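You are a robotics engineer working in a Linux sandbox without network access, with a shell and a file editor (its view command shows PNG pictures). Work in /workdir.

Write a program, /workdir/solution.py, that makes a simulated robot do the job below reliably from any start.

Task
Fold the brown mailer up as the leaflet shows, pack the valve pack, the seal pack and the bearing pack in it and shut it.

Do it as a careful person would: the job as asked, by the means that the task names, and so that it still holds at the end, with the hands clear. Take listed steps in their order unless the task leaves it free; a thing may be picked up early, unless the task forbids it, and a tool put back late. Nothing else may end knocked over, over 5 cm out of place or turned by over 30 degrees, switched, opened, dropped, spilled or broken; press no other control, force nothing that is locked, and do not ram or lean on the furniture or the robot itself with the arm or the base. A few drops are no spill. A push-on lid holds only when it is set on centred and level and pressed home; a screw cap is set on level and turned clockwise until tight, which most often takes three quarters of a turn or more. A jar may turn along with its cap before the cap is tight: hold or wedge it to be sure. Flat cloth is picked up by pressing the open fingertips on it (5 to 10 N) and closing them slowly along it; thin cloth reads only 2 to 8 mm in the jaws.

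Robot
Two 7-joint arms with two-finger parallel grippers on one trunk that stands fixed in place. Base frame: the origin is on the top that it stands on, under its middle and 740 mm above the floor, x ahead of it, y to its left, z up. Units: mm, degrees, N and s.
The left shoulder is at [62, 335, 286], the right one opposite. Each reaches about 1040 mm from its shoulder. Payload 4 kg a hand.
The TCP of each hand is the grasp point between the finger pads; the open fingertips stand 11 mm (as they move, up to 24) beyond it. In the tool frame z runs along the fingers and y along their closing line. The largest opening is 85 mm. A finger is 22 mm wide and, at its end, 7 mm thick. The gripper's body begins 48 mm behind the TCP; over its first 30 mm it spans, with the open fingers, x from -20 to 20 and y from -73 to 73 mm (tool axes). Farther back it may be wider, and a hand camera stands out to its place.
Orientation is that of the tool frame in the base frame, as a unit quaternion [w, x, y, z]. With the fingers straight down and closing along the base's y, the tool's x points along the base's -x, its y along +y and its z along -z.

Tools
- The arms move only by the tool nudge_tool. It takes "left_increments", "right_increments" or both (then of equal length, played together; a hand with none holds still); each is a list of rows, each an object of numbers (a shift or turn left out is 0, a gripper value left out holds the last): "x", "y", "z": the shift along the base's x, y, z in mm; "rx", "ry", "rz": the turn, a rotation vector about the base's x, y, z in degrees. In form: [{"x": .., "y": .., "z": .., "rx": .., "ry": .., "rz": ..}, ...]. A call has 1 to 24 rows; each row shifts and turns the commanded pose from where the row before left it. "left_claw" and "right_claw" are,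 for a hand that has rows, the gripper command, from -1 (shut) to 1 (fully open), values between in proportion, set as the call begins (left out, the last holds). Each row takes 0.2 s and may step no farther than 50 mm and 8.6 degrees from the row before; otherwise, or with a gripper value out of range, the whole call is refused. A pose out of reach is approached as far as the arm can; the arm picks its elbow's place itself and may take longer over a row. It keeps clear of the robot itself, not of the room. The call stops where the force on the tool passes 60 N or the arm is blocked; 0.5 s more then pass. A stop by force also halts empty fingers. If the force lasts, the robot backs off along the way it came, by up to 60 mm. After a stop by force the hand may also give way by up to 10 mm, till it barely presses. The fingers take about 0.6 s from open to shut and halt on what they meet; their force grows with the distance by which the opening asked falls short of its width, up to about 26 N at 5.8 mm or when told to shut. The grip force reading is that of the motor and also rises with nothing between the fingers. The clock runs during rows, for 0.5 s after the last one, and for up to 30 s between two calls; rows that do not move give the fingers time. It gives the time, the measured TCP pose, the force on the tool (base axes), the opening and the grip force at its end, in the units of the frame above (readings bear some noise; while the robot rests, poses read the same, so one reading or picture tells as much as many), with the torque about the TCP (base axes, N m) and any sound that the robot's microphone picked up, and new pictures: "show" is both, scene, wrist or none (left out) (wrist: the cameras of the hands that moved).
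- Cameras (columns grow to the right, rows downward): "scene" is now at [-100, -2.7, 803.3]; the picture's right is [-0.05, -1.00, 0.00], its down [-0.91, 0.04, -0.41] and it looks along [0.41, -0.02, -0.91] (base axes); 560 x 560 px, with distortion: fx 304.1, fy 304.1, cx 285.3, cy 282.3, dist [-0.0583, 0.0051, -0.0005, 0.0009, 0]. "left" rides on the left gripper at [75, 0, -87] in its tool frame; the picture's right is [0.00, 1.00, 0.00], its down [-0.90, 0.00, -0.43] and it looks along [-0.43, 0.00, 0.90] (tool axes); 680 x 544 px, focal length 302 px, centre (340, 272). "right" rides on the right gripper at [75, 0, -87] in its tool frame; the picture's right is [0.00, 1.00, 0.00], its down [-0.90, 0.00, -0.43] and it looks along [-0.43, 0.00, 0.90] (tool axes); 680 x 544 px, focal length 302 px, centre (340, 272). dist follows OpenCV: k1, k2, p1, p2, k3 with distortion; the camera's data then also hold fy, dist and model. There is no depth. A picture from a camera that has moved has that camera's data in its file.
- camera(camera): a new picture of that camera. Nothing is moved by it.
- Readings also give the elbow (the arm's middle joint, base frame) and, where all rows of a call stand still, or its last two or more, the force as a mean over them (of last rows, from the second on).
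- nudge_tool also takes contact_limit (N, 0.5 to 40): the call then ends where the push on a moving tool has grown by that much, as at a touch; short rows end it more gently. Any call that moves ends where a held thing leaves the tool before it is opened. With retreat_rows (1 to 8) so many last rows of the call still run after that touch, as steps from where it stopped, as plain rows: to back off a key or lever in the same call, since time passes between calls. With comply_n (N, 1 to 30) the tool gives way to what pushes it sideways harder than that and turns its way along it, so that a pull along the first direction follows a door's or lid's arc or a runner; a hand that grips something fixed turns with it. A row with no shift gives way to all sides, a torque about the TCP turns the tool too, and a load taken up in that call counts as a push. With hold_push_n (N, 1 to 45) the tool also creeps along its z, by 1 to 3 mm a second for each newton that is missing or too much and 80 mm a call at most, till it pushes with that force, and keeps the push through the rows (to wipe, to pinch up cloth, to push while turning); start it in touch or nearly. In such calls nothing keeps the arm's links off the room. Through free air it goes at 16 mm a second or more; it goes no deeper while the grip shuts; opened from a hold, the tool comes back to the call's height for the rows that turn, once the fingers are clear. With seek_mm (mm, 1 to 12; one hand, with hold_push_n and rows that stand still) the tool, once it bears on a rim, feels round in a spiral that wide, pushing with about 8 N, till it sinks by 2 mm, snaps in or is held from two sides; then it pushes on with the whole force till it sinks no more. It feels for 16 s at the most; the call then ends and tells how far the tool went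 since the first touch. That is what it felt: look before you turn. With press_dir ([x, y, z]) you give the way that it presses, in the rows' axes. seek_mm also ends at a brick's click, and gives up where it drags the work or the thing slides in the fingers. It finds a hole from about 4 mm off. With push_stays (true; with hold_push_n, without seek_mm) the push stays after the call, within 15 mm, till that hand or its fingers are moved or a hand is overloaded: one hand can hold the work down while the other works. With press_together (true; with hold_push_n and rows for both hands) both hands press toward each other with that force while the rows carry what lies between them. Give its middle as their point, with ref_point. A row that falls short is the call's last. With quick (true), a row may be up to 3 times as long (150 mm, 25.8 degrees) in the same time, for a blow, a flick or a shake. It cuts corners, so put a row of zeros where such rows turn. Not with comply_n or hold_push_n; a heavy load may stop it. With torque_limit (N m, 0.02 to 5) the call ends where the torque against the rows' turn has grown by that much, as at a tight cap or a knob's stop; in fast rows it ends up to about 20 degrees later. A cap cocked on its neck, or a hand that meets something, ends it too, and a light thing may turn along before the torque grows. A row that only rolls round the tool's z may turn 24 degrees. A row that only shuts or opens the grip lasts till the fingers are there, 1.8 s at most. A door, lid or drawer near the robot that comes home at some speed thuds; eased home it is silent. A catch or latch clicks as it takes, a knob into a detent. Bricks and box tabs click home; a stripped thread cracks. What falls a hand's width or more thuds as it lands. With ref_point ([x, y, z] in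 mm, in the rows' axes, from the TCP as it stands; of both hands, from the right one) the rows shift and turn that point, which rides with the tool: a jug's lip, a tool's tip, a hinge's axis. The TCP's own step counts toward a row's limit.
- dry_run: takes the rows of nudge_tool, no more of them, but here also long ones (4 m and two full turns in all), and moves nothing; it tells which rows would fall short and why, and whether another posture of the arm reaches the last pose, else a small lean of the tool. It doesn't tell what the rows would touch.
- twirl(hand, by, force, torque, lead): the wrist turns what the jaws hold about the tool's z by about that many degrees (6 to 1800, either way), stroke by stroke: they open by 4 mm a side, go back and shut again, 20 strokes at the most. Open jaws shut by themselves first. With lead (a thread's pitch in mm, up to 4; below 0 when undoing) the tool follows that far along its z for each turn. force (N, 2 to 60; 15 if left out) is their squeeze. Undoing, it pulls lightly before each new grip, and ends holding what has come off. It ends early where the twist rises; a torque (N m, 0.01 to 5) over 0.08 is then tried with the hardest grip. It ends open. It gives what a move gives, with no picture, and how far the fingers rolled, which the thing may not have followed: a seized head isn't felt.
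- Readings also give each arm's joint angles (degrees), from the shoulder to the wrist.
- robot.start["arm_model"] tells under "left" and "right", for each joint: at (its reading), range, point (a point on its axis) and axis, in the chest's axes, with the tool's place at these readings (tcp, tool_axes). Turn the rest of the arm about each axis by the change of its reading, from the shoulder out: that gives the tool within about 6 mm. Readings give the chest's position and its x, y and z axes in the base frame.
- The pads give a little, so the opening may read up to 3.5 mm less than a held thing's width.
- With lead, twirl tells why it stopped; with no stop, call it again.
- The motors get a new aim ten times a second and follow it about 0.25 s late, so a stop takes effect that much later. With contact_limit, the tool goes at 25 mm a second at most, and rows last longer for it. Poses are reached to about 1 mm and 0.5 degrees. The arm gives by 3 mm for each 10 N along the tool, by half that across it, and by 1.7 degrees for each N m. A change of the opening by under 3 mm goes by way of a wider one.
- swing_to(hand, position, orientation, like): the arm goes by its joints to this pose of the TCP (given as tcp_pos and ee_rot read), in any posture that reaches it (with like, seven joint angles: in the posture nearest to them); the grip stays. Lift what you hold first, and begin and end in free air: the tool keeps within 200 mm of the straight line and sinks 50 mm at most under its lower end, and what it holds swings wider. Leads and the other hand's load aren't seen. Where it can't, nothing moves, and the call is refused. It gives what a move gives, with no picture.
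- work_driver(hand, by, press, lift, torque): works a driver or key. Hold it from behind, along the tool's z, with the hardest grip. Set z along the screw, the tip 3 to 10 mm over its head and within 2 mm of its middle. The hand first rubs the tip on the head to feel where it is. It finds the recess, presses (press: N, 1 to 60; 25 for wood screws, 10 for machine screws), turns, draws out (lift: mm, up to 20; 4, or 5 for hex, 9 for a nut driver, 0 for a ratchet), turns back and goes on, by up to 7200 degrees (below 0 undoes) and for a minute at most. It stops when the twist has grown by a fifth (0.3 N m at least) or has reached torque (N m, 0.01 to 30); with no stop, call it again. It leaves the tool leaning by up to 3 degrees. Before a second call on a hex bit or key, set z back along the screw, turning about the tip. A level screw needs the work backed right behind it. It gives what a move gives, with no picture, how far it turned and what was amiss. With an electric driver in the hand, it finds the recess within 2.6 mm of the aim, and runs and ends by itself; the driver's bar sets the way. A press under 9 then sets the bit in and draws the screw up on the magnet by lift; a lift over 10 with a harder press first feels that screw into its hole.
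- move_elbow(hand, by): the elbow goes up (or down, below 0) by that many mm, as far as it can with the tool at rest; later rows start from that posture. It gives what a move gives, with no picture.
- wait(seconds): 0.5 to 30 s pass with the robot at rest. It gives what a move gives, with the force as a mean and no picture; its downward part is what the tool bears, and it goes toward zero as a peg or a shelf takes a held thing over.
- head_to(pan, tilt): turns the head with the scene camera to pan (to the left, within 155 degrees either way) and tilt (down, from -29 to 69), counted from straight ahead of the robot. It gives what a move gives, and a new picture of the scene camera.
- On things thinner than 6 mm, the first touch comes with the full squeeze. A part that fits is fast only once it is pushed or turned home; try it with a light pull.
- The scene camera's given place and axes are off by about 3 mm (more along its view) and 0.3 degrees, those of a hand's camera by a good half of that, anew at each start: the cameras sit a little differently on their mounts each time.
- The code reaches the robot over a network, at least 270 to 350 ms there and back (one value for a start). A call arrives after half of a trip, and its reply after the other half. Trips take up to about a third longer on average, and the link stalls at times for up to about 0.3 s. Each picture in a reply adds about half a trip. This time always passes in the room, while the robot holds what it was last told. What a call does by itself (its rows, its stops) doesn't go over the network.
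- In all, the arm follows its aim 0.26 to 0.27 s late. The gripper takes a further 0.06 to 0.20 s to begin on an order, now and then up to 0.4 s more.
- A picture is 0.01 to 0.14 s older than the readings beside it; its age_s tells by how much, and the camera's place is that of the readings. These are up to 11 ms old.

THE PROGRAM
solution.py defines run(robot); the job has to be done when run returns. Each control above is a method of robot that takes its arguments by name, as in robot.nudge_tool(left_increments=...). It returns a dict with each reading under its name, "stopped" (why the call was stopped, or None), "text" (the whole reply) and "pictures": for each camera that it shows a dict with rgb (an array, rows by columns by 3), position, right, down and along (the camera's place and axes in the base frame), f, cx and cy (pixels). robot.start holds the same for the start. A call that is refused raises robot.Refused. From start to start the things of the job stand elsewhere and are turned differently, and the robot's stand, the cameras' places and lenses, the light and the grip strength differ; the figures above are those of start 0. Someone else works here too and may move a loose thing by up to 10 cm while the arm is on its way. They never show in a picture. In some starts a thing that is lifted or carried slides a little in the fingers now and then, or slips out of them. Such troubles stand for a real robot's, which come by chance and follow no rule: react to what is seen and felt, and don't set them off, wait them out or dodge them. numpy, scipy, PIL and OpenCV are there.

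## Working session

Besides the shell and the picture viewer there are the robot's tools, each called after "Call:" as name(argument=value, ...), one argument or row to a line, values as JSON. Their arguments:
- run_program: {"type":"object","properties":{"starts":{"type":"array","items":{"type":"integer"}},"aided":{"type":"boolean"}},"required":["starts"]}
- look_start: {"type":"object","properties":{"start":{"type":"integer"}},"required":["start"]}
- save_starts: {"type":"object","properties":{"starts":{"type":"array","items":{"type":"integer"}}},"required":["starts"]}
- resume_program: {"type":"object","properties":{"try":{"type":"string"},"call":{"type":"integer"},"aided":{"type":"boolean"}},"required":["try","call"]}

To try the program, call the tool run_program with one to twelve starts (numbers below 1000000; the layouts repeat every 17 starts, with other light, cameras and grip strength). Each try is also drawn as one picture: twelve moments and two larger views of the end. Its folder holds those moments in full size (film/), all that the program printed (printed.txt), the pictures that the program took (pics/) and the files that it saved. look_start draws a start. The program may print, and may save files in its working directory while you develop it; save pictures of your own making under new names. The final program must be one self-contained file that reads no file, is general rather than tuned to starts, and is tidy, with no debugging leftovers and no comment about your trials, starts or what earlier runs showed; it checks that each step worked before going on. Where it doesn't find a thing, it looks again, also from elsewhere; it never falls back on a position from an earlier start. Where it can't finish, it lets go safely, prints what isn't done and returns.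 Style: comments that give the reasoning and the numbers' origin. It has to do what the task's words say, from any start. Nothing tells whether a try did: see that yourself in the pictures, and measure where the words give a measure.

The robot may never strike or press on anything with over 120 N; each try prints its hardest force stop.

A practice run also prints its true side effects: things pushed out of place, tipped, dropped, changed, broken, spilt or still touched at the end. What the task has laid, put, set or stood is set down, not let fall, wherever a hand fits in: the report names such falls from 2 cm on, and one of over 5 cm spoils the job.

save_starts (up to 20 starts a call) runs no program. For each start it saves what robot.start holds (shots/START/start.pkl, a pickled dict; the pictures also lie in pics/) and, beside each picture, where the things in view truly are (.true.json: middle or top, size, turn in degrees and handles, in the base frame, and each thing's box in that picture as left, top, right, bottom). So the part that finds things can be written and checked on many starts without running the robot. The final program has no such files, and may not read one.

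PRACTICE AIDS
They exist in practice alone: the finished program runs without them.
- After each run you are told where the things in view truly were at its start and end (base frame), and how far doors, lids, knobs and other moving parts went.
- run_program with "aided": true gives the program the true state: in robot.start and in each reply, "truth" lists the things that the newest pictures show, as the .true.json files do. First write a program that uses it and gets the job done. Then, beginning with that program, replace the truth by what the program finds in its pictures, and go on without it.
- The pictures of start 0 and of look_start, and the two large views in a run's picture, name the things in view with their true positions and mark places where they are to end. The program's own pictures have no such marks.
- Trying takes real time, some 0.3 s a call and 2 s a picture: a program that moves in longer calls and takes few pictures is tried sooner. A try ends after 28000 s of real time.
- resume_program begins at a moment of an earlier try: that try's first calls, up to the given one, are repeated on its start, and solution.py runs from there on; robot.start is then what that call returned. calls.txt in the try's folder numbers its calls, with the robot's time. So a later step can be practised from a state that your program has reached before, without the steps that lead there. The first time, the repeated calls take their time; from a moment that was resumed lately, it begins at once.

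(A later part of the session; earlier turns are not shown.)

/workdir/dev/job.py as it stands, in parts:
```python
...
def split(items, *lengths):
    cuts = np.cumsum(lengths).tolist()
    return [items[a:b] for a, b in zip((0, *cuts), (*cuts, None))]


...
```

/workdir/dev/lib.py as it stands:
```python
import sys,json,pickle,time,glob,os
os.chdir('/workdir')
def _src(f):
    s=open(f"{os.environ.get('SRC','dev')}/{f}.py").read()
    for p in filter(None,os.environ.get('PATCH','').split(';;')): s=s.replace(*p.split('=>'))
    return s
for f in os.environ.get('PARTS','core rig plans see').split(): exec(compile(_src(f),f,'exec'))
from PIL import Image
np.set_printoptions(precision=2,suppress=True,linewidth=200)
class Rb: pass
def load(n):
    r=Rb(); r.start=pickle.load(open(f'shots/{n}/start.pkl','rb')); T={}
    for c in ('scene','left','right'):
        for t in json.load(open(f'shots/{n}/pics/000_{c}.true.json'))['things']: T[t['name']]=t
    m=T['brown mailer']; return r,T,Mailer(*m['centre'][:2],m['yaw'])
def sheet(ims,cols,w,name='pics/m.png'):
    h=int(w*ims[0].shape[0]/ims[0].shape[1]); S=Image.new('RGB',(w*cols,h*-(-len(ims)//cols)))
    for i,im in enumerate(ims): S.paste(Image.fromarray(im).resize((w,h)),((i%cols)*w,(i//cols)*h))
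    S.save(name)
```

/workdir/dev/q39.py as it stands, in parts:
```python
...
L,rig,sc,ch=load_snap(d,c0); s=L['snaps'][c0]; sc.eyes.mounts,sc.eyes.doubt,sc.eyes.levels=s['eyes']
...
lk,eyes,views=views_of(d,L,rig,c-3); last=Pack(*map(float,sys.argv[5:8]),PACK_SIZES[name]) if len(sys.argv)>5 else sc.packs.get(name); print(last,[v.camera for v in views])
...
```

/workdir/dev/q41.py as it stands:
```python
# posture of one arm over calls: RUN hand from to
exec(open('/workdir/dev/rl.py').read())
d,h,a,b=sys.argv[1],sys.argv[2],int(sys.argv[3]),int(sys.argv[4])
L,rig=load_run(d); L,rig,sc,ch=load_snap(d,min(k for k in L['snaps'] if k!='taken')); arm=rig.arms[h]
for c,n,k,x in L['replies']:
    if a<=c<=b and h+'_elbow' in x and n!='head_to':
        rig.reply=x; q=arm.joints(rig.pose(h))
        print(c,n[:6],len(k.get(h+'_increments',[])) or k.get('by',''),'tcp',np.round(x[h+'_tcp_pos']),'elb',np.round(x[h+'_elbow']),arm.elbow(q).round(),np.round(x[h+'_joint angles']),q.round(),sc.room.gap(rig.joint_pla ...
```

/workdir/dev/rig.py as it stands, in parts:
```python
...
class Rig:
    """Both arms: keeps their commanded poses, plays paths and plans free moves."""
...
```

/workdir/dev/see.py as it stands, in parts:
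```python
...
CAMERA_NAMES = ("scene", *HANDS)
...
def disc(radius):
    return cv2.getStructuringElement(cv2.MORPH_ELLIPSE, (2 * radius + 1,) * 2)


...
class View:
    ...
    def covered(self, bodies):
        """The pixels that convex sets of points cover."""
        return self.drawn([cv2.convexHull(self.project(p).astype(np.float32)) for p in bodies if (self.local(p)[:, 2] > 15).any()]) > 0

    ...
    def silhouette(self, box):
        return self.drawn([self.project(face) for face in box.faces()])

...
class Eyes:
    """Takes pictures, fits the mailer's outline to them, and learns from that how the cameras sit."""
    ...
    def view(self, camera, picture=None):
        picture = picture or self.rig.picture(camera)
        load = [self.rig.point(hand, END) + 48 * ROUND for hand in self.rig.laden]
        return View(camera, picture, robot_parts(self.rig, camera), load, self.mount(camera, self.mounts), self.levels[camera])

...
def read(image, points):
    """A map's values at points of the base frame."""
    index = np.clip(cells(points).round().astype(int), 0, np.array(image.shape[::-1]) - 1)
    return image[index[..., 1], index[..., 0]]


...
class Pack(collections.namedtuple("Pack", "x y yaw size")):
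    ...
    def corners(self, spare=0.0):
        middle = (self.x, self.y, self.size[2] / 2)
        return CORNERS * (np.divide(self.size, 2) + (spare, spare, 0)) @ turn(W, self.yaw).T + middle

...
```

```bash
cd /workdir && cat dev/q39.py; for x in "063_start124 left 126 136" "063_start124 right 274 282" "063_start124 right 449 458" "063_start130 left 284 290" "063_start120 right 181 188" "063_start132 left 144 152"; do echo $x; Q=1 python3 dev/q41.py $x | grep -v 'nudge_  '; done; grep -n -B8 -A3 '\[130 \|\[278 \|\[453 ' runs/063_start124/log.txt | grep -v '^[0-9]*-    ' | cut -c1-150
```

```text
# replay a pack search: RUN snapcall searchcall name
exec(open('/workdir/dev/rl.py').read())
d,c0,c,name=sys.argv[1],int(sys.argv[2]),int(sys.argv[3]),sys.argv[4]+' pack'
L,rig,sc,ch=load_snap(d,c0); s=L['snaps'][c0]; sc.eyes.mounts,sc.eyes.doubt,sc.eyes.levels=s['eyes']
L['looks'].append(dict(call=c-3,mounts=s['eyes'][0],doubt=s['eyes'][1],levels=s['eyes'][2]))
rig.reply=[x for q,n,k,x in L['replies'] if q==c][0]
lk,eyes,views=views_of(d,L,rig,c-3); last=Pack(*map(float,sys.argv[5:8]),PACK_SIZES[name]) if len(sys.argv)>5 else sc.packs.get(name); print(last,[v.camera for v in views])
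p,o=fit_pack(views,name,[last[:2]],sc.room.open,False); print('near',p,o)
for v in views: print(v.camera,fit_pack([v],name,[last[:2]],sc.room.open,False))
seeds=pack_seeds(views,sc.room.open); print(np.round(seeds))
for sd in seeds: print(np.round(sd),fit_pack(views,name,[sd],sc.room.open,True))
print('table',sc.room.table.middle,sc.room.table.half,sc.room.table.yaw)
ims=[]
for v in views:
    like,own=likeness(v,name); im=v.rgb.copy(); m=im.copy(); m[like>0.9]=(255,0,0); m[(like>0.5)&(like<0.9)]=(255,255,0); m[like==0]//=3
    for a in (im,m):
        cv2.polylines(a,[cv2.convexHull(v.project(last.corners()).astype(np.int32))],True,(255,0,255))
    ims.append((cv2.resize(im,(680,544)),cv2.resize(m,(680,544))))
sheet([i[0] for i in ims]+[i[1] for i in ims],3,600,'pics/m.png')
063_start124 left 126 136
129 nudge_ 17 tcp [404. 275.  58.] elb [318. 298. 615.] [318. 328. 618.] [  8.  38.  12. 110. -22.  50. -49.] [  0.  38.   0. 110. -13.  48. -58.] 532.0 
130 nudge_ 12 tcp [375. 288.  55.] elb [234. 532. 610.] [270. 395. 645.] [-48.  40. -42. 141. -44.  -0.  -4.] [-17.  32.   0. 142. -90.  25.  43.] 700.0 
131 nudge_ 6 tcp [414. 271.  55.] elb [358. 270. 573.] [360. 312. 580.] [ 13.  46.  15.  97. -17.  66. -58.] [  3.  46.   0.  97.  -8.  64. -68.] 483.0 
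132 nudge_ 3 tcp [435. 276.  95.] elb [347. 273. 587.] [349. 316. 592.] [ 12.  44.  16.  92. -16.  73. -59.] [  3.  43.   0.  91.  -7.  72. -68.] 494.0 
136 nudge_ 16 tcp [324. 322.  40.] elb [277. 356. 645.] [274. 369. 646.] [ -5.  31.   7. 135. -33.  25. -24.] [-10.  31.   0. 134. -26.  24. -32.] 602.0 
063_start124 right 274 282
278 nudge_ 15 tcp [247.  17.  79.] elb [ 344. -302.  599.] [ 285. -201.  617.] [  8.  43. -30. 132. -80.  23.  33.] [ 30.  38.  -0. 132. -86.  42.  37.] 93.0 
279 move_e 42.807997776967 tcp [247.  17.  79.] elb [ 303. -229.  615.] [ 285. -201.  617.] [ 24.  39.  -8. 132. -85.  37.  37.] [ 30.  38.  -0. 132. -86.  42.  37.] 170.0 
280 swing_  tcp [247.  17.  79.] elb [ 305. -229.  615.] [ 285. -201.  617.] [ 24.  39.  -8. 132. -85.  37.  37.] [ 30.  38.  -0. 132. -86.  42.  37.] 169.0 
063_start124 right 449 458
451 nudge_ 2 tcp [267. 309. 240.] elb [140. -83. 616.] [140. -81. 615.] [73. 38.  2. 67. -1. 54. -7.] [72. 38. -0. 67.  1. 54. -9.] 388.0 
452 nudge_ 1 tcp [268. 309. 240.] elb [140. -83. 616.] [140. -80. 615.] [73. 38.  2. 67. -1. 54. -8.] [72. 39. -0. 67.  1. 54. -9.] 388.0 
453 nudge_ 14 tcp [264. 312. 188.] elb [ 435. -160.  371.] [339. -51. 431.] [ 25.  79. -44.  70. -55.  63.  43.] [ 45.  70.  -0.  71. -91.  90.  51.] 108.0 
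454 nudge_ 6 tcp [276. 306. 225.] elb [ 315. -142.  560.] [252. -95. 577.] [ 37.  49. -27.  73. -38.  52.  24.] [ 51.  46.  -0.  74. -59.  62.  34.] 222.0 
455 nudge_ 3 tcp [296. 278. 253.] elb [ 316. -168.  578.] [ 254. -117.  593.] [ 34.  46. -27.  73. -37.  56.  24.] [ 48.  43.  -0.  74. -57.  66.  34.] 205.0 
063_start130 left 284 290
284 nudge_ 1 tcp [329.  44.  34.] elb [237. 153. 624.] [231. 147. 624.] [ 47.  36.   0. 116.  -0.  27. -46.] [ 47.  37.   0. 116.   0.  27. -47.] 469.0 
285 nudge_ 15 tcp [332.  72. 120.] elb [149. 206. 677.] [139. 202. 679.] [ 57.  21.  -1. 128.  42.  28. -18.] [ 58.  21.   0. 128.  41.  28. -18.] 414.0 
286 nudge_ 3 tcp [326.  68.  78.] elb [146. 156. 662.] [156. 163. 660.] [ 65.  27.   7. 132.  60.  18. -27.] [ 60.  27.   0. 132.  65.  21. -32.] 463.0 
287 nudge_ 1 tcp [325.  68.  39.] elb [116.  89. 625.] [177. 125. 634.] [ 78.  36.  24. 134.  77.   5. -46.] [ 60.  34.   0. 134.  87.  19. -55.] 531.0 
288 move_e 34.01433516357406 tcp [325.  68.  40.] elb [116.  89. 626.] [177. 125. 634.] [ 78.  36.  24. 134.  77.   5. -46.] [ 60.  34.   0. 134.  88.  19. -56.] 530.0 
289 swing_  tcp [326.  67.  40.] elb [188. 128. 632.] [178. 125. 634.] [ 59.  34.  -2. 134.  88.  20. -56.] [ 60.  34.   0. 134.  88.  19. -56.] 489.0 
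063_start120 right 181 188
182 nudge_ 1 tcp [350. -45.  35.] elb [ 252. -159.  616.] [ 244. -151.  619.] [ 43.  38.  -2. 114.   1.  29. -46.] [ 44.  38.  -0. 114.  -1.  29. -44.] 589.0 
183 nudge_ 15 tcp [320. -47. 119.] elb [ 194. -250.  675.] [ 190. -243.  676.] [ 33.  22.  -1. 126. -38.  28. -74.] [ 34.  22.  -0. 126. -39.  28. -74.] 498.0 
184 nudge_ 3 tcp [323. -56.  80.] elb [ 238. -252.  660.] [ 224. -230.  660.] [ 25.  28.  -8. 131. -57.  18. -68.] [ 31.  27.  -0. 131. -63.  21. -62.] 494.0 
185 nudge_ 1 tcp [325. -57.  40.] elb [ 302. -278.  624.] [ 262. -208.  634.] [ 14.  37. -23. 132. -68.   5. -54.] [ 31.  34.  -0. 132. -84.  18. -39.] 472.0 
186 move_e 35.60103112061449 tcp [324. -56.  41.] elb [ 269. -218.  634.] [ 262. -208.  634.] [ 29.  34.  -3. 133. -85.  17. -38.] [ 31.  34.  -0. 133. -85.  19. -39.] 527.0 
063_start132 left 144 152
147 nudge_ 19 tcp [406. 225.  54.] elb [340. 346. 597.] [341. 353. 598.] [ -2.  42.   4. 111. -36.  53. -46.] [ -5.  42.   0. 110. -33.  51. -49.] 552.0 
148 nudge_ 12 tcp [378. 232.  52.] elb [259. 607. 531.] [309. 400. 618.] [-53.  55. -55. 140. -58.  -7.   2.] [-16.  38.   0. 141. -95.  36.  38.] 630.0 
149 nudge_ 6 tcp [417. 224.  52.] elb [376. 328. 561.] [375. 347. 564.] [  1.  49.   7.  99. -31.  67. -58.] [ -3.  49.   0.  98. -27.  64. -63.] 515.0 
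150 nudge_ 3 tcp [436. 243.  87.] elb [366. 338. 576.] [363. 357. 577.] [ -0.  46.   8.  94. -29.  73. -60.] [ -5.  46.   0.  94. -24.  71. -65.] 528.0 
105-  look[127 275s] (432,415,96) shift 1 edges 210 stray 0.017 n3 cpu 0.9 back=79~13
107-drag [128 278s]
109:    [130 286s] l[ 66. -53.  33.] F[-0.5  0.7  4.3] w2.7
112-  look[135 291s] (306,241,66) shift 2 edges 317 stray 0.019 n2 cpu 0.9 front=60 back=70
--
224-  look[276 516s] (304,239,67) shift 1 edges 256 stray 0.018 n2 cpu 0.5 o+=55 i+=41~4 i-=48
225-bend outer_lifting -1 [276 516s]
227:    [278 523s] r[-218.  -26.   64.] F[ 1.   0.2 -0.3] w52.3 l[44. -9. 17.] F[-0.2  0.1  0.1] w0.0
230-  way[280 527s] -3 right lean(-32,-30,-v)@[-216.  -25.   62.] hold lean(12,-0,-v)@[ 45. -10.   6.]
--
363-  way[441 835s] 12 right lean(-20,-2,+u)@[ 43.  55. 264.] hold lean(26,-0,+u)@[110.  14.  61.]
364-  look[444 837s] (297,239,65) shift 1 edges 402 stray 0.032 n2 cpu 0.6 w+=95~9 w-=95~9
368-  look[450 845s] (297,239,64) shift 1 edges 483 stray 0.031 n2 cpu 0.6 w+=95~9 w-=96~9
371:    [453 853s] r[ 60.  84. 189.] F[-0.8 -0.9  3.7] w2.9
374-  look[458 858s] (297,238,64) shift 1 edges 318 stray 0.021 n2 cpu 1.1 back=86 lid=-0 tuck=57~11 w+=95 w-=96~9
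```

```bash
cd /workdir && python3 - <<'E'
import pickle
L=pickle.load(open('/workdir/runs/063_start134/log.pkl','rb')); print([k for k in L['snaps']][:3]); print([(c,n) for c,n,k,x in L['replies'] if 52<c<66])
E
python3 dev/q39.py 063_start134 166 60 seal 317 -118 -1 2>&1 | tail -12
```

```text
[166, 'taken', 185]
[(53, 'nudge_tool'), (54, 'move_elbow'), (55, 'nudge_tool'), (56, 'move_elbow'), (57, 'nudge_tool'), (58, 'camera'), (59, 'camera'), (60, 'head_to'), (61, 'nudge_tool'), (62, 'camera'), (63, 'head_to'), (64, 'nudge_tool'), (65, 'camera')]
 [ 416. -290.]
 [ 411.    5.]]
[ 312. -120.] (Pack(x=np.float64(314.3010752688172), y=np.float64(-118.37096774193549), yaw=-1.0, size=(60, 45, 17)), np.float64(0.3375745025501119))
[  67. -167.] (None, 0)
[ 380. -492.] (None, 0)
[ 127. -494.] (None, 0)
[-180. -498.] (None, 0)
[  67. -146.] (None, 0)
[ 416. -419.] (None, 0)
[ 416. -290.] (None, 0)
[411.   5.] (None, 0)
table [ 20.56 202.14] [705.38 395.36] 90.5405101776123
```

View /workdir/pics/m.png

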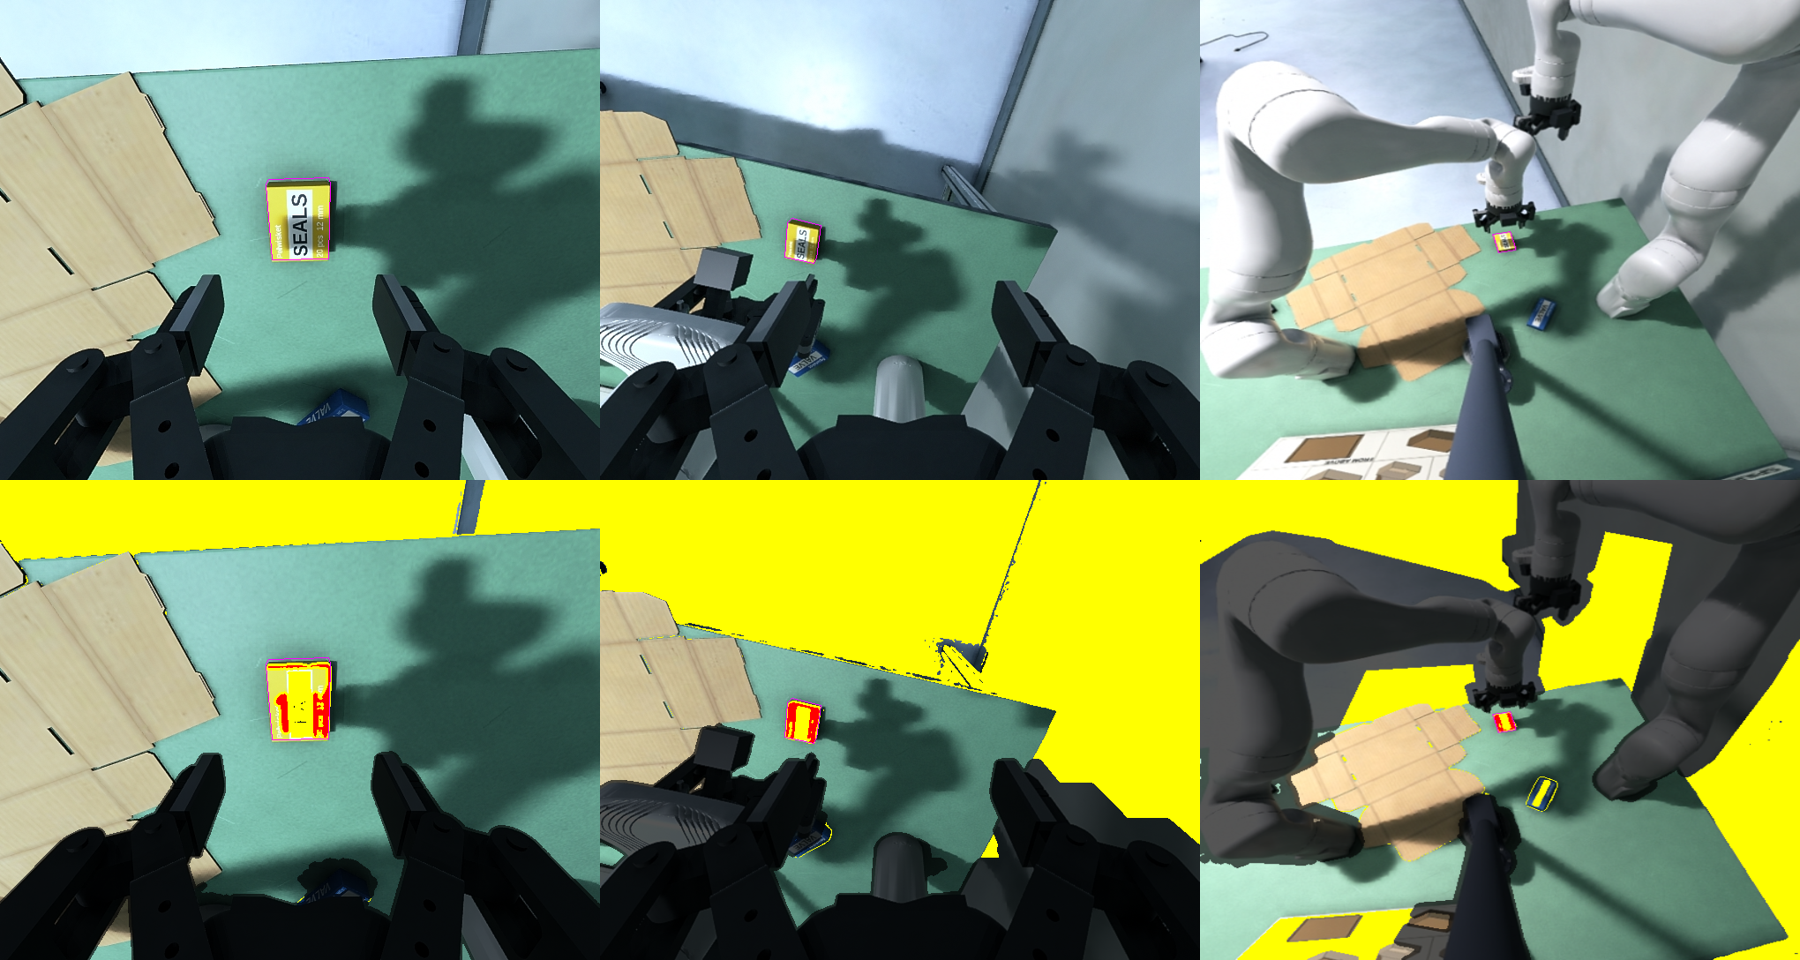

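```bash
cd /workdir && sed -n 1,110p dev/see.py
```

```text
# ------------------------------------------------------------------ seeing

CAMERA_NAMES = ("scene", *HANDS)
ROUND = np.array([unit(p) for p in itertools.product((-1, 0, 1), repeat=3) if any(p)])


def disc(radius):
    return cv2.getStructuringElement(cv2.MORPH_ELLIPSE, (2 * radius + 1,) * 2)


def opened(mask, radius):
    return cv2.morphologyEx(mask.astype(np.uint8), cv2.MORPH_OPEN, disc(radius))


def grown(mask, radius):
    return cv2.dilate(mask.astype(np.uint8), disc(radius)) > 0


def robot_parts(rig, camera):
    """The robot as convex sets of points, a little too big, without the parts behind this camera."""
    links = [((-50, 0, 0), (15, 0, 90), 62), ((0, 0, 100), (-160, 0, 750), 33)]
    parts = []
    for hand in HANDS:
        joints = rig.joint_places(hand)
        chain = [joints[0] * (1, 1, 0), *joints[1:]]
        links += list(zip(chain, chain[1:], (62, 72, 68, 66, 56, 54)))[:4 if hand == camera else 6]
        corners = hand_corners(rig.pose(hand), float(round(rig.width(hand))), 2.5).reshape(-1, 8, 3)
        parts += [corners[0], *corners[7 if hand == camera else 1:]]
    return parts + [np.vstack([a + r * ROUND, b + r * ROUND]) for a, b, r in links]


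class View:
    """A picture without lens distortion, and what its pixels show by their colour."""

    def __init__(self, camera, picture, parts, load, mount, level):
        self.camera, self.rgb = camera, picture["rgb"]
        self.focal = np.array([picture["f"], picture.get("fy", picture["f"])])
        self.centre = np.array([picture["cx"], picture["cy"]]) - 0.5
        self.given = np.array(picture["position"], float), np.column_stack([picture[k] for k in ("right", "down", "along")])
        self.remount(mount)
        if "dist" in picture:
            lens = np.vstack([np.column_stack([np.diag(self.focal), self.centre]), W])
            self.rgb = cv2.undistort(self.rgb, lens, np.array(picture["dist"], float))
        red, green, blue = np.moveaxis(cv2.GaussianBlur(self.rgb.astype(np.float32), (0, 0), 0.8), -1, 0)
        # Shares of the whole light stay the same in the arms' shadows. In warmth the
        # card reads 0.15 to 0.28, by the camera's cast (level), and white 0.2 less.
        self.light = red + green + blue + 20
        self.warm, self.green, self.blue = ((3 * c + 20 - self.light) / self.light for c in (red, green, blue))
        self.yellow = (self.blue < -0.34) & (self.green > 0.11) & (red > green)
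        self.table = (self.green > 0.075) & (green > red + 3) & (green > blue + 3) & ~self.yellow
        self.robot, self.load = self.covered(parts), load
        self.classify(level)

    def classify(self, level):
        # In deep shade the card is lit by the green table and loses warmth; what nearly passes for it there tells
        # nothing, and under 70 no colour can be told at all.
        self.level, self.tan = level, self.warm - level + np.interp(self.light, (130, 300), (0.16, 0.1))
        self.card = (self.tan > 0) & ~self.yellow
        # The table tints the robot a little, so only strong colours count as seen past it.
        past = (self.card | self.yellow | self.table & (self.green > 0.11) | (self.blue > 0.25)) & (self.light > 150)
        self.hidden = grown(opened(self.robot & ~past, 1), 3) | (self.light < 70) & ~self.card
        self.other = ~self.card & (self.table | (self.light > 150) | (self.tan < -0.06))

    def remount(self, mount):
        """Correct the camera's given place by a shift (mm) and a turn (degrees) in its own axes."""
        place, axes = self.given
        self.place, self.axes = place + axes @ mount[:3], axes @ Rotation.from_rotvec(mount[3:], degrees=True).as_matrix()

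    def local(self, points):
        return (points - self.place) @ self.axes

    def project(self, points):
        local = self.local(points)
        return local[..., :2] / np.maximum(local[..., 2:], 8) * self.focal + self.centre

    def drawn(self, polygons):
        mask = np.zeros(self.rgb.shape[:2], np.uint8)
        for polygon in polygons:
            cv2.fillPoly(mask, [(np.clip(polygon, -8000, 8000) * 8).round().astype(np.int32)], 1, shift=3)
        return mask

    def covered(self, bodies):
        """The pixels that convex sets of points cover."""
        return self.drawn([cv2.convexHull(self.project(p).astype(np.float32)) for p in bodies if (self.local(p)[:, 2] > 15).any()]) > 0

    def sample(self, image, pixels, outside=0):
        pixels = pixels.astype(np.float32)
        return cv2.remap(image.astype(np.float32), pixels[..., 0], pixels[..., 1], cv2.INTER_LINEAR, borderValue=outside)

    def silhouette(self, box):
        return self.drawn([self.project(face) for face in box.faces()])

    def agreement(self, box):
        """How much card, and how much else, shows inside the mailer's outline, in square mm."""
        inside = (self.silhouette(box) > 0) & ~self.hidden
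        # Packs may show in the hand, and in the box once that stands.
        packs = self.load + [box.to_base(CORNERS * (92, 56, 11) + 14 * W)] * (box.rolled() == 2)
        scale = max(np.linalg.norm(box.origin - self.place), 250) / self.focal[0]
        return np.array([np.count_nonzero(inside & self.card), np.count_nonzero(inside & self.other & ~self.covered(packs))]) * scale ** 2

    def edges(self, box, mm):
        """Where the card's edge shows within so many mm of the mailer's outline.

        For each point of the outline that it is found at: the point, its
        panel, the way that moves it outward in the picture, and how far out
        the edge lies (mm)."""
        points, along, normal, panel = box.rims()
        local = self.local(points)
        scale = np.maximum(local[:, 2], 1) / self.focal[0]
```

```bash
cd /workdir && cat > dev/q49.py <<'E'
import sys; sys.argv=['x','063_start134','166','60','seal','317','-118','-1']
exec(open('/workdir/dev/q39.py').read().split("p,o=fit_pack")[0])
np.set_printoptions(precision=2)
for v in views:
    m=v.covered([last.corners(-2)]); c=m&v.card; y=m&v.yellow; card=(v.silhouette(sc.box)>0)&v.card
    for n,k in (('as card',c),('yellow',y),('blank',card)):
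        if k.sum(): print(v.camera,n,k.sum(),'light',np.percentile(v.light[k],(10,50,90)),'warm',np.percentile(v.warm[k],(10,50,90)),'green',np.percentile(v.green[k],(10,50,90,99.5)),'blue',np.percentile(v.blue[k],(10,50,90)))
E
python3 dev/q49.py
cat > dev/q50.py <<'E'
# how much of the true card would pass for pale yellow, over the saved starts
exec(open('/workdir/dev/lib2.py').read())
for n in sorted(map(int,os.listdir('shots'))):
    r,T,M=load(n); rig=Rig(r); eyes=Eyes(rig); out=[]
    for cam in CAMERA_NAMES:
        v=eyes.view(cam,r.start['pictures'][cam]); k=(cv2.erode(v.silhouette(M),disc(2))>0)&~v.robot&(v.light>380)&(v.warm>v.green)
        out.append((int(k.sum()),round(float(np.percentile(v.green[k],99.5)),3)) if k.sum()>200 else None)
    print(n,out)
E
python3 dev/q50.py 2>&1 | awk '{printf "%s; ", $0}' | cut -c1-3000
```

```text
Pack(x=317.0, y=-118.0, yaw=-1.0, size=(60, 45, 17)) ['left', 'right', 'scene']
left as card 2562 light [241.33 574.49 683.01] warm [0.03 0.2  0.25] green [0.08 0.23 0.27 0.31] blue [-0.52 -0.44 -0.11]
left yellow 1092 light [252.47 345.63 526.25] warm [0.24 0.31 0.37] green [0.19 0.25 0.27 0.31] blue [-0.63 -0.57 -0.44]
left blank 64740 light [536.07 575.91 596.72] warm [0.06 0.08 0.09] green [0.04 0.05 0.06 0.09] blue [-0.14 -0.13 -0.11]
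right as card 381 light [157.52 547.25 702.01] warm [0.03 0.12 0.23] green [0.06 0.14 0.28 0.33] blue [-0.5  -0.28 -0.1 ]
right yellow 679 light [237.97 504.21 561.35] warm [0.22 0.29 0.33] green [0.17 0.23 0.27 0.34] blue [-0.59 -0.52 -0.39]
right blank 27501 light [519.   560.25 587.55] warm [0.11 0.12 0.13] green [0.04 0.04 0.05 0.07] blue [-0.17 -0.16 -0.15]
scene as card 87 light [200.35 489.22 661.65] warm [0.09 0.15 0.2 ] green [0.07 0.12 0.26 0.3 ] blue [-0.4  -0.3  -0.17]
scene yellow 151 light [293.02 529.27 612.95] warm [0.21 0.25 0.32] green [0.15 0.18 0.23 0.27] blue [-0.55 -0.43 -0.36]
scene blank 20482 light [204.9  615.67 669.66] warm [0.15 0.18 0.2 ] green [0.02 0.03 0.05 0.06] blue [-0.22 -0.21 -0.18]
0 [(11807, 0.109), (34971, 0.066), (21432, 0.049)]; 1 [(2004, 0.063), (28796, 0.046), (5573, 0.043)]; 2 [(14992, 0.08), (14157, 0.069), (18662, 0.057)]; 3 [(3365, 0.054), (15563, 0.036), (34999, 0.035)]; 4 [(9121, 0.056), (29452, 0.041), (21141, 0.047)]; 5 [(4507, 0.105), (69133, 0.051), (51103, 0.048)]; 6 [(9258, 0.064), (41835, 0.048), (16556, 0.055)]; 7 [(11178, 0.063), (1750, 0.051), (45525, 0.064)]; 8 [(8397, 0.067), (42139, 0.072), (17152, 0.041)]; 9 [(11634, 0.063), (3668, 0.079), (7175, 0.077)]; 10 [(12482, 0.074), (66196, 0.068), None]; 11 [(13115, 0.06), (4391, 0.048), (23785, 0.049)]; 12 [(12704, 0.067), (12208, 0.041), (27683, 0.057)]; 13 [(5220, 0.054), (53291, 0.047), (44571, 0.044)]; 14 [(12614, 0.078), (13906, 0.068), None]; 15 [(9181, 0.059), (22826, 0.045), (54234, 0.037)]; 16 [(7042, 0.051), (48367, 0.044), (59213, 0.041)]; 78 [(6431, 0.001), (67177, 0.047), None]; 500 [(7036, 0.074), (17940, 0.076), (41213, 0.068)]; 501 [(8085, 0.067), (44410, 0.039), (20266, 0.057)]; 502 [(10041, 0.061), (24432, 0.058), (1156, 0.032)]; 503 [(7781, 0.077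), (26256, 0.056), (11135, 0.051)]; 504 [(10808, 0.068), (3156, 0.075), (43290, 0.063)]; 505 [(9348, 0.065), (56292, 0.069), (7757, 0.062)]; 506 [(1987, 0.046), (53773, 0.047), (31010, 0.049)]; 507 [(9708, 0.075), (35094, 0.057), None]; 508 [(7609, 0.071), (34698, 0.055), (53777, 0.061)]; 509 [(6058, 0.064), (43510, 0.052), (37407, 0.039)]; 510 [(10034, 0.051), (10598, 0.065), (5667, 0.08)]; 511 [(12049, 0.067), (35811, 0.048), (40925, 0.047)]; 512 [(10691, 0.042), (4087, 0.034), (32261, 0.043)]; 513 [(4438, 0.06), (1470, 0.066), (33573, 0.06)]; 514 [(10468, 0.044), (9633, 0.056), (18411, 0.041)]; 515 [(4833, 0.041), (54871, 0.037), (55595, 0.03)]; 516 [(8498, 0.066), (59151, 0.047), (259, 0.044)]; 517 [(6222, 0.063), None, (17774, 0.035)]; 518 [(10104, 0.077), (39425, 0.06), (18723, 0.063)]; 
```

```bash
cd /workdir; ls dev; wc -l dev/core.py dev/rig.py dev/see.py dev/scene.py dev/plans.py dev/place.py dev/job.py; cat dev/b.sh; cat dev/mk.sh
```

```text
b.sh
base0.py
base1.py
col.npy
core.py
dbg.py
e1.py
e2.py
e3.py
e4.py
grip.py
job.py
job_old.py
kin.py
lay.py
lib.py
lib2.py
mk.sh
mkreh.py
mock.py
p1.py
p2.py
p3.py
place.py
plans.py
q1.py
q10.py
q11.py
q12.py
q13.py
q14.py
q15.py
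q2.py
q20.py
q21.py
q22.py
q23.py
q24.py
q25.py
q26.py
q27.py
q28.py
q29.py
q3.py
q30.py
q31.py
q32.py
q33.py
q34.py
q35.py
q36.py
q37.py
q38.py
q39.py
q4.py
q40.py
q41.py
q42.py
q43.py
q44.py
q45.py
q46.py
q47.py
q48.py
q49.py
q5.py
q50.py
q6.py
q7.py
q8.py
q9.py
r1.py
rect.py
rig.py
rl.py
s019.pkl
s028.pkl
s030.pkl
scene.py
scene_050.py
see.py
see_050.py
sub.py
t1.py
t2.py
t3.py
t4.py
t5.py
t6.py
t7.py
top.py
v1.py
v2.py
v3.py
v4.py
x1.py
x2.py
x3.py
   410 dev/core.py
   408 dev/rig.py
   485 dev/see.py
   164 dev/scene.py
   528 dev/plans.py
   251 dev/place.py
   621 dev/job.py
  2867 total
cd /workdir; cat dev/core.py dev/rig.py dev/see.py dev/scene.py dev/plans.py dev/place.py dev/job.py "$@" > solution.py
cd /workdir; export OMP_NUM_THREADS=1 OPENBLAS_NUM_THREADS=1
echo "$@" | tr ' ' '\n' | xargs -P2 -I{} sh -c 'timeout 500 python3 -u dev/mock.py {} > mock/{}.out 2>&1'
for n in "$@"; do cat mock/$n.out; done | sed 's/fold_ear_be+ fold_ear_fe+ fold_ear_be- fold_ear_fe-/EARS/; s/prise_i+ bend_outer_lifting_1 prise_i- bend_outer_lifting_-1/SIDES/; s/fold_wing_1 fold_wing_-1 bend_tuck_folding/FLAPS/; s/overfold EARS SIDES roll_1 roll_-1/BOX/; s/_spare_places/-sp/g; s/_berths/-IN/g; s/carry_//g; s/prise_front haul drag tip_floor drag/WALLS/' | cut -c1-500
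```

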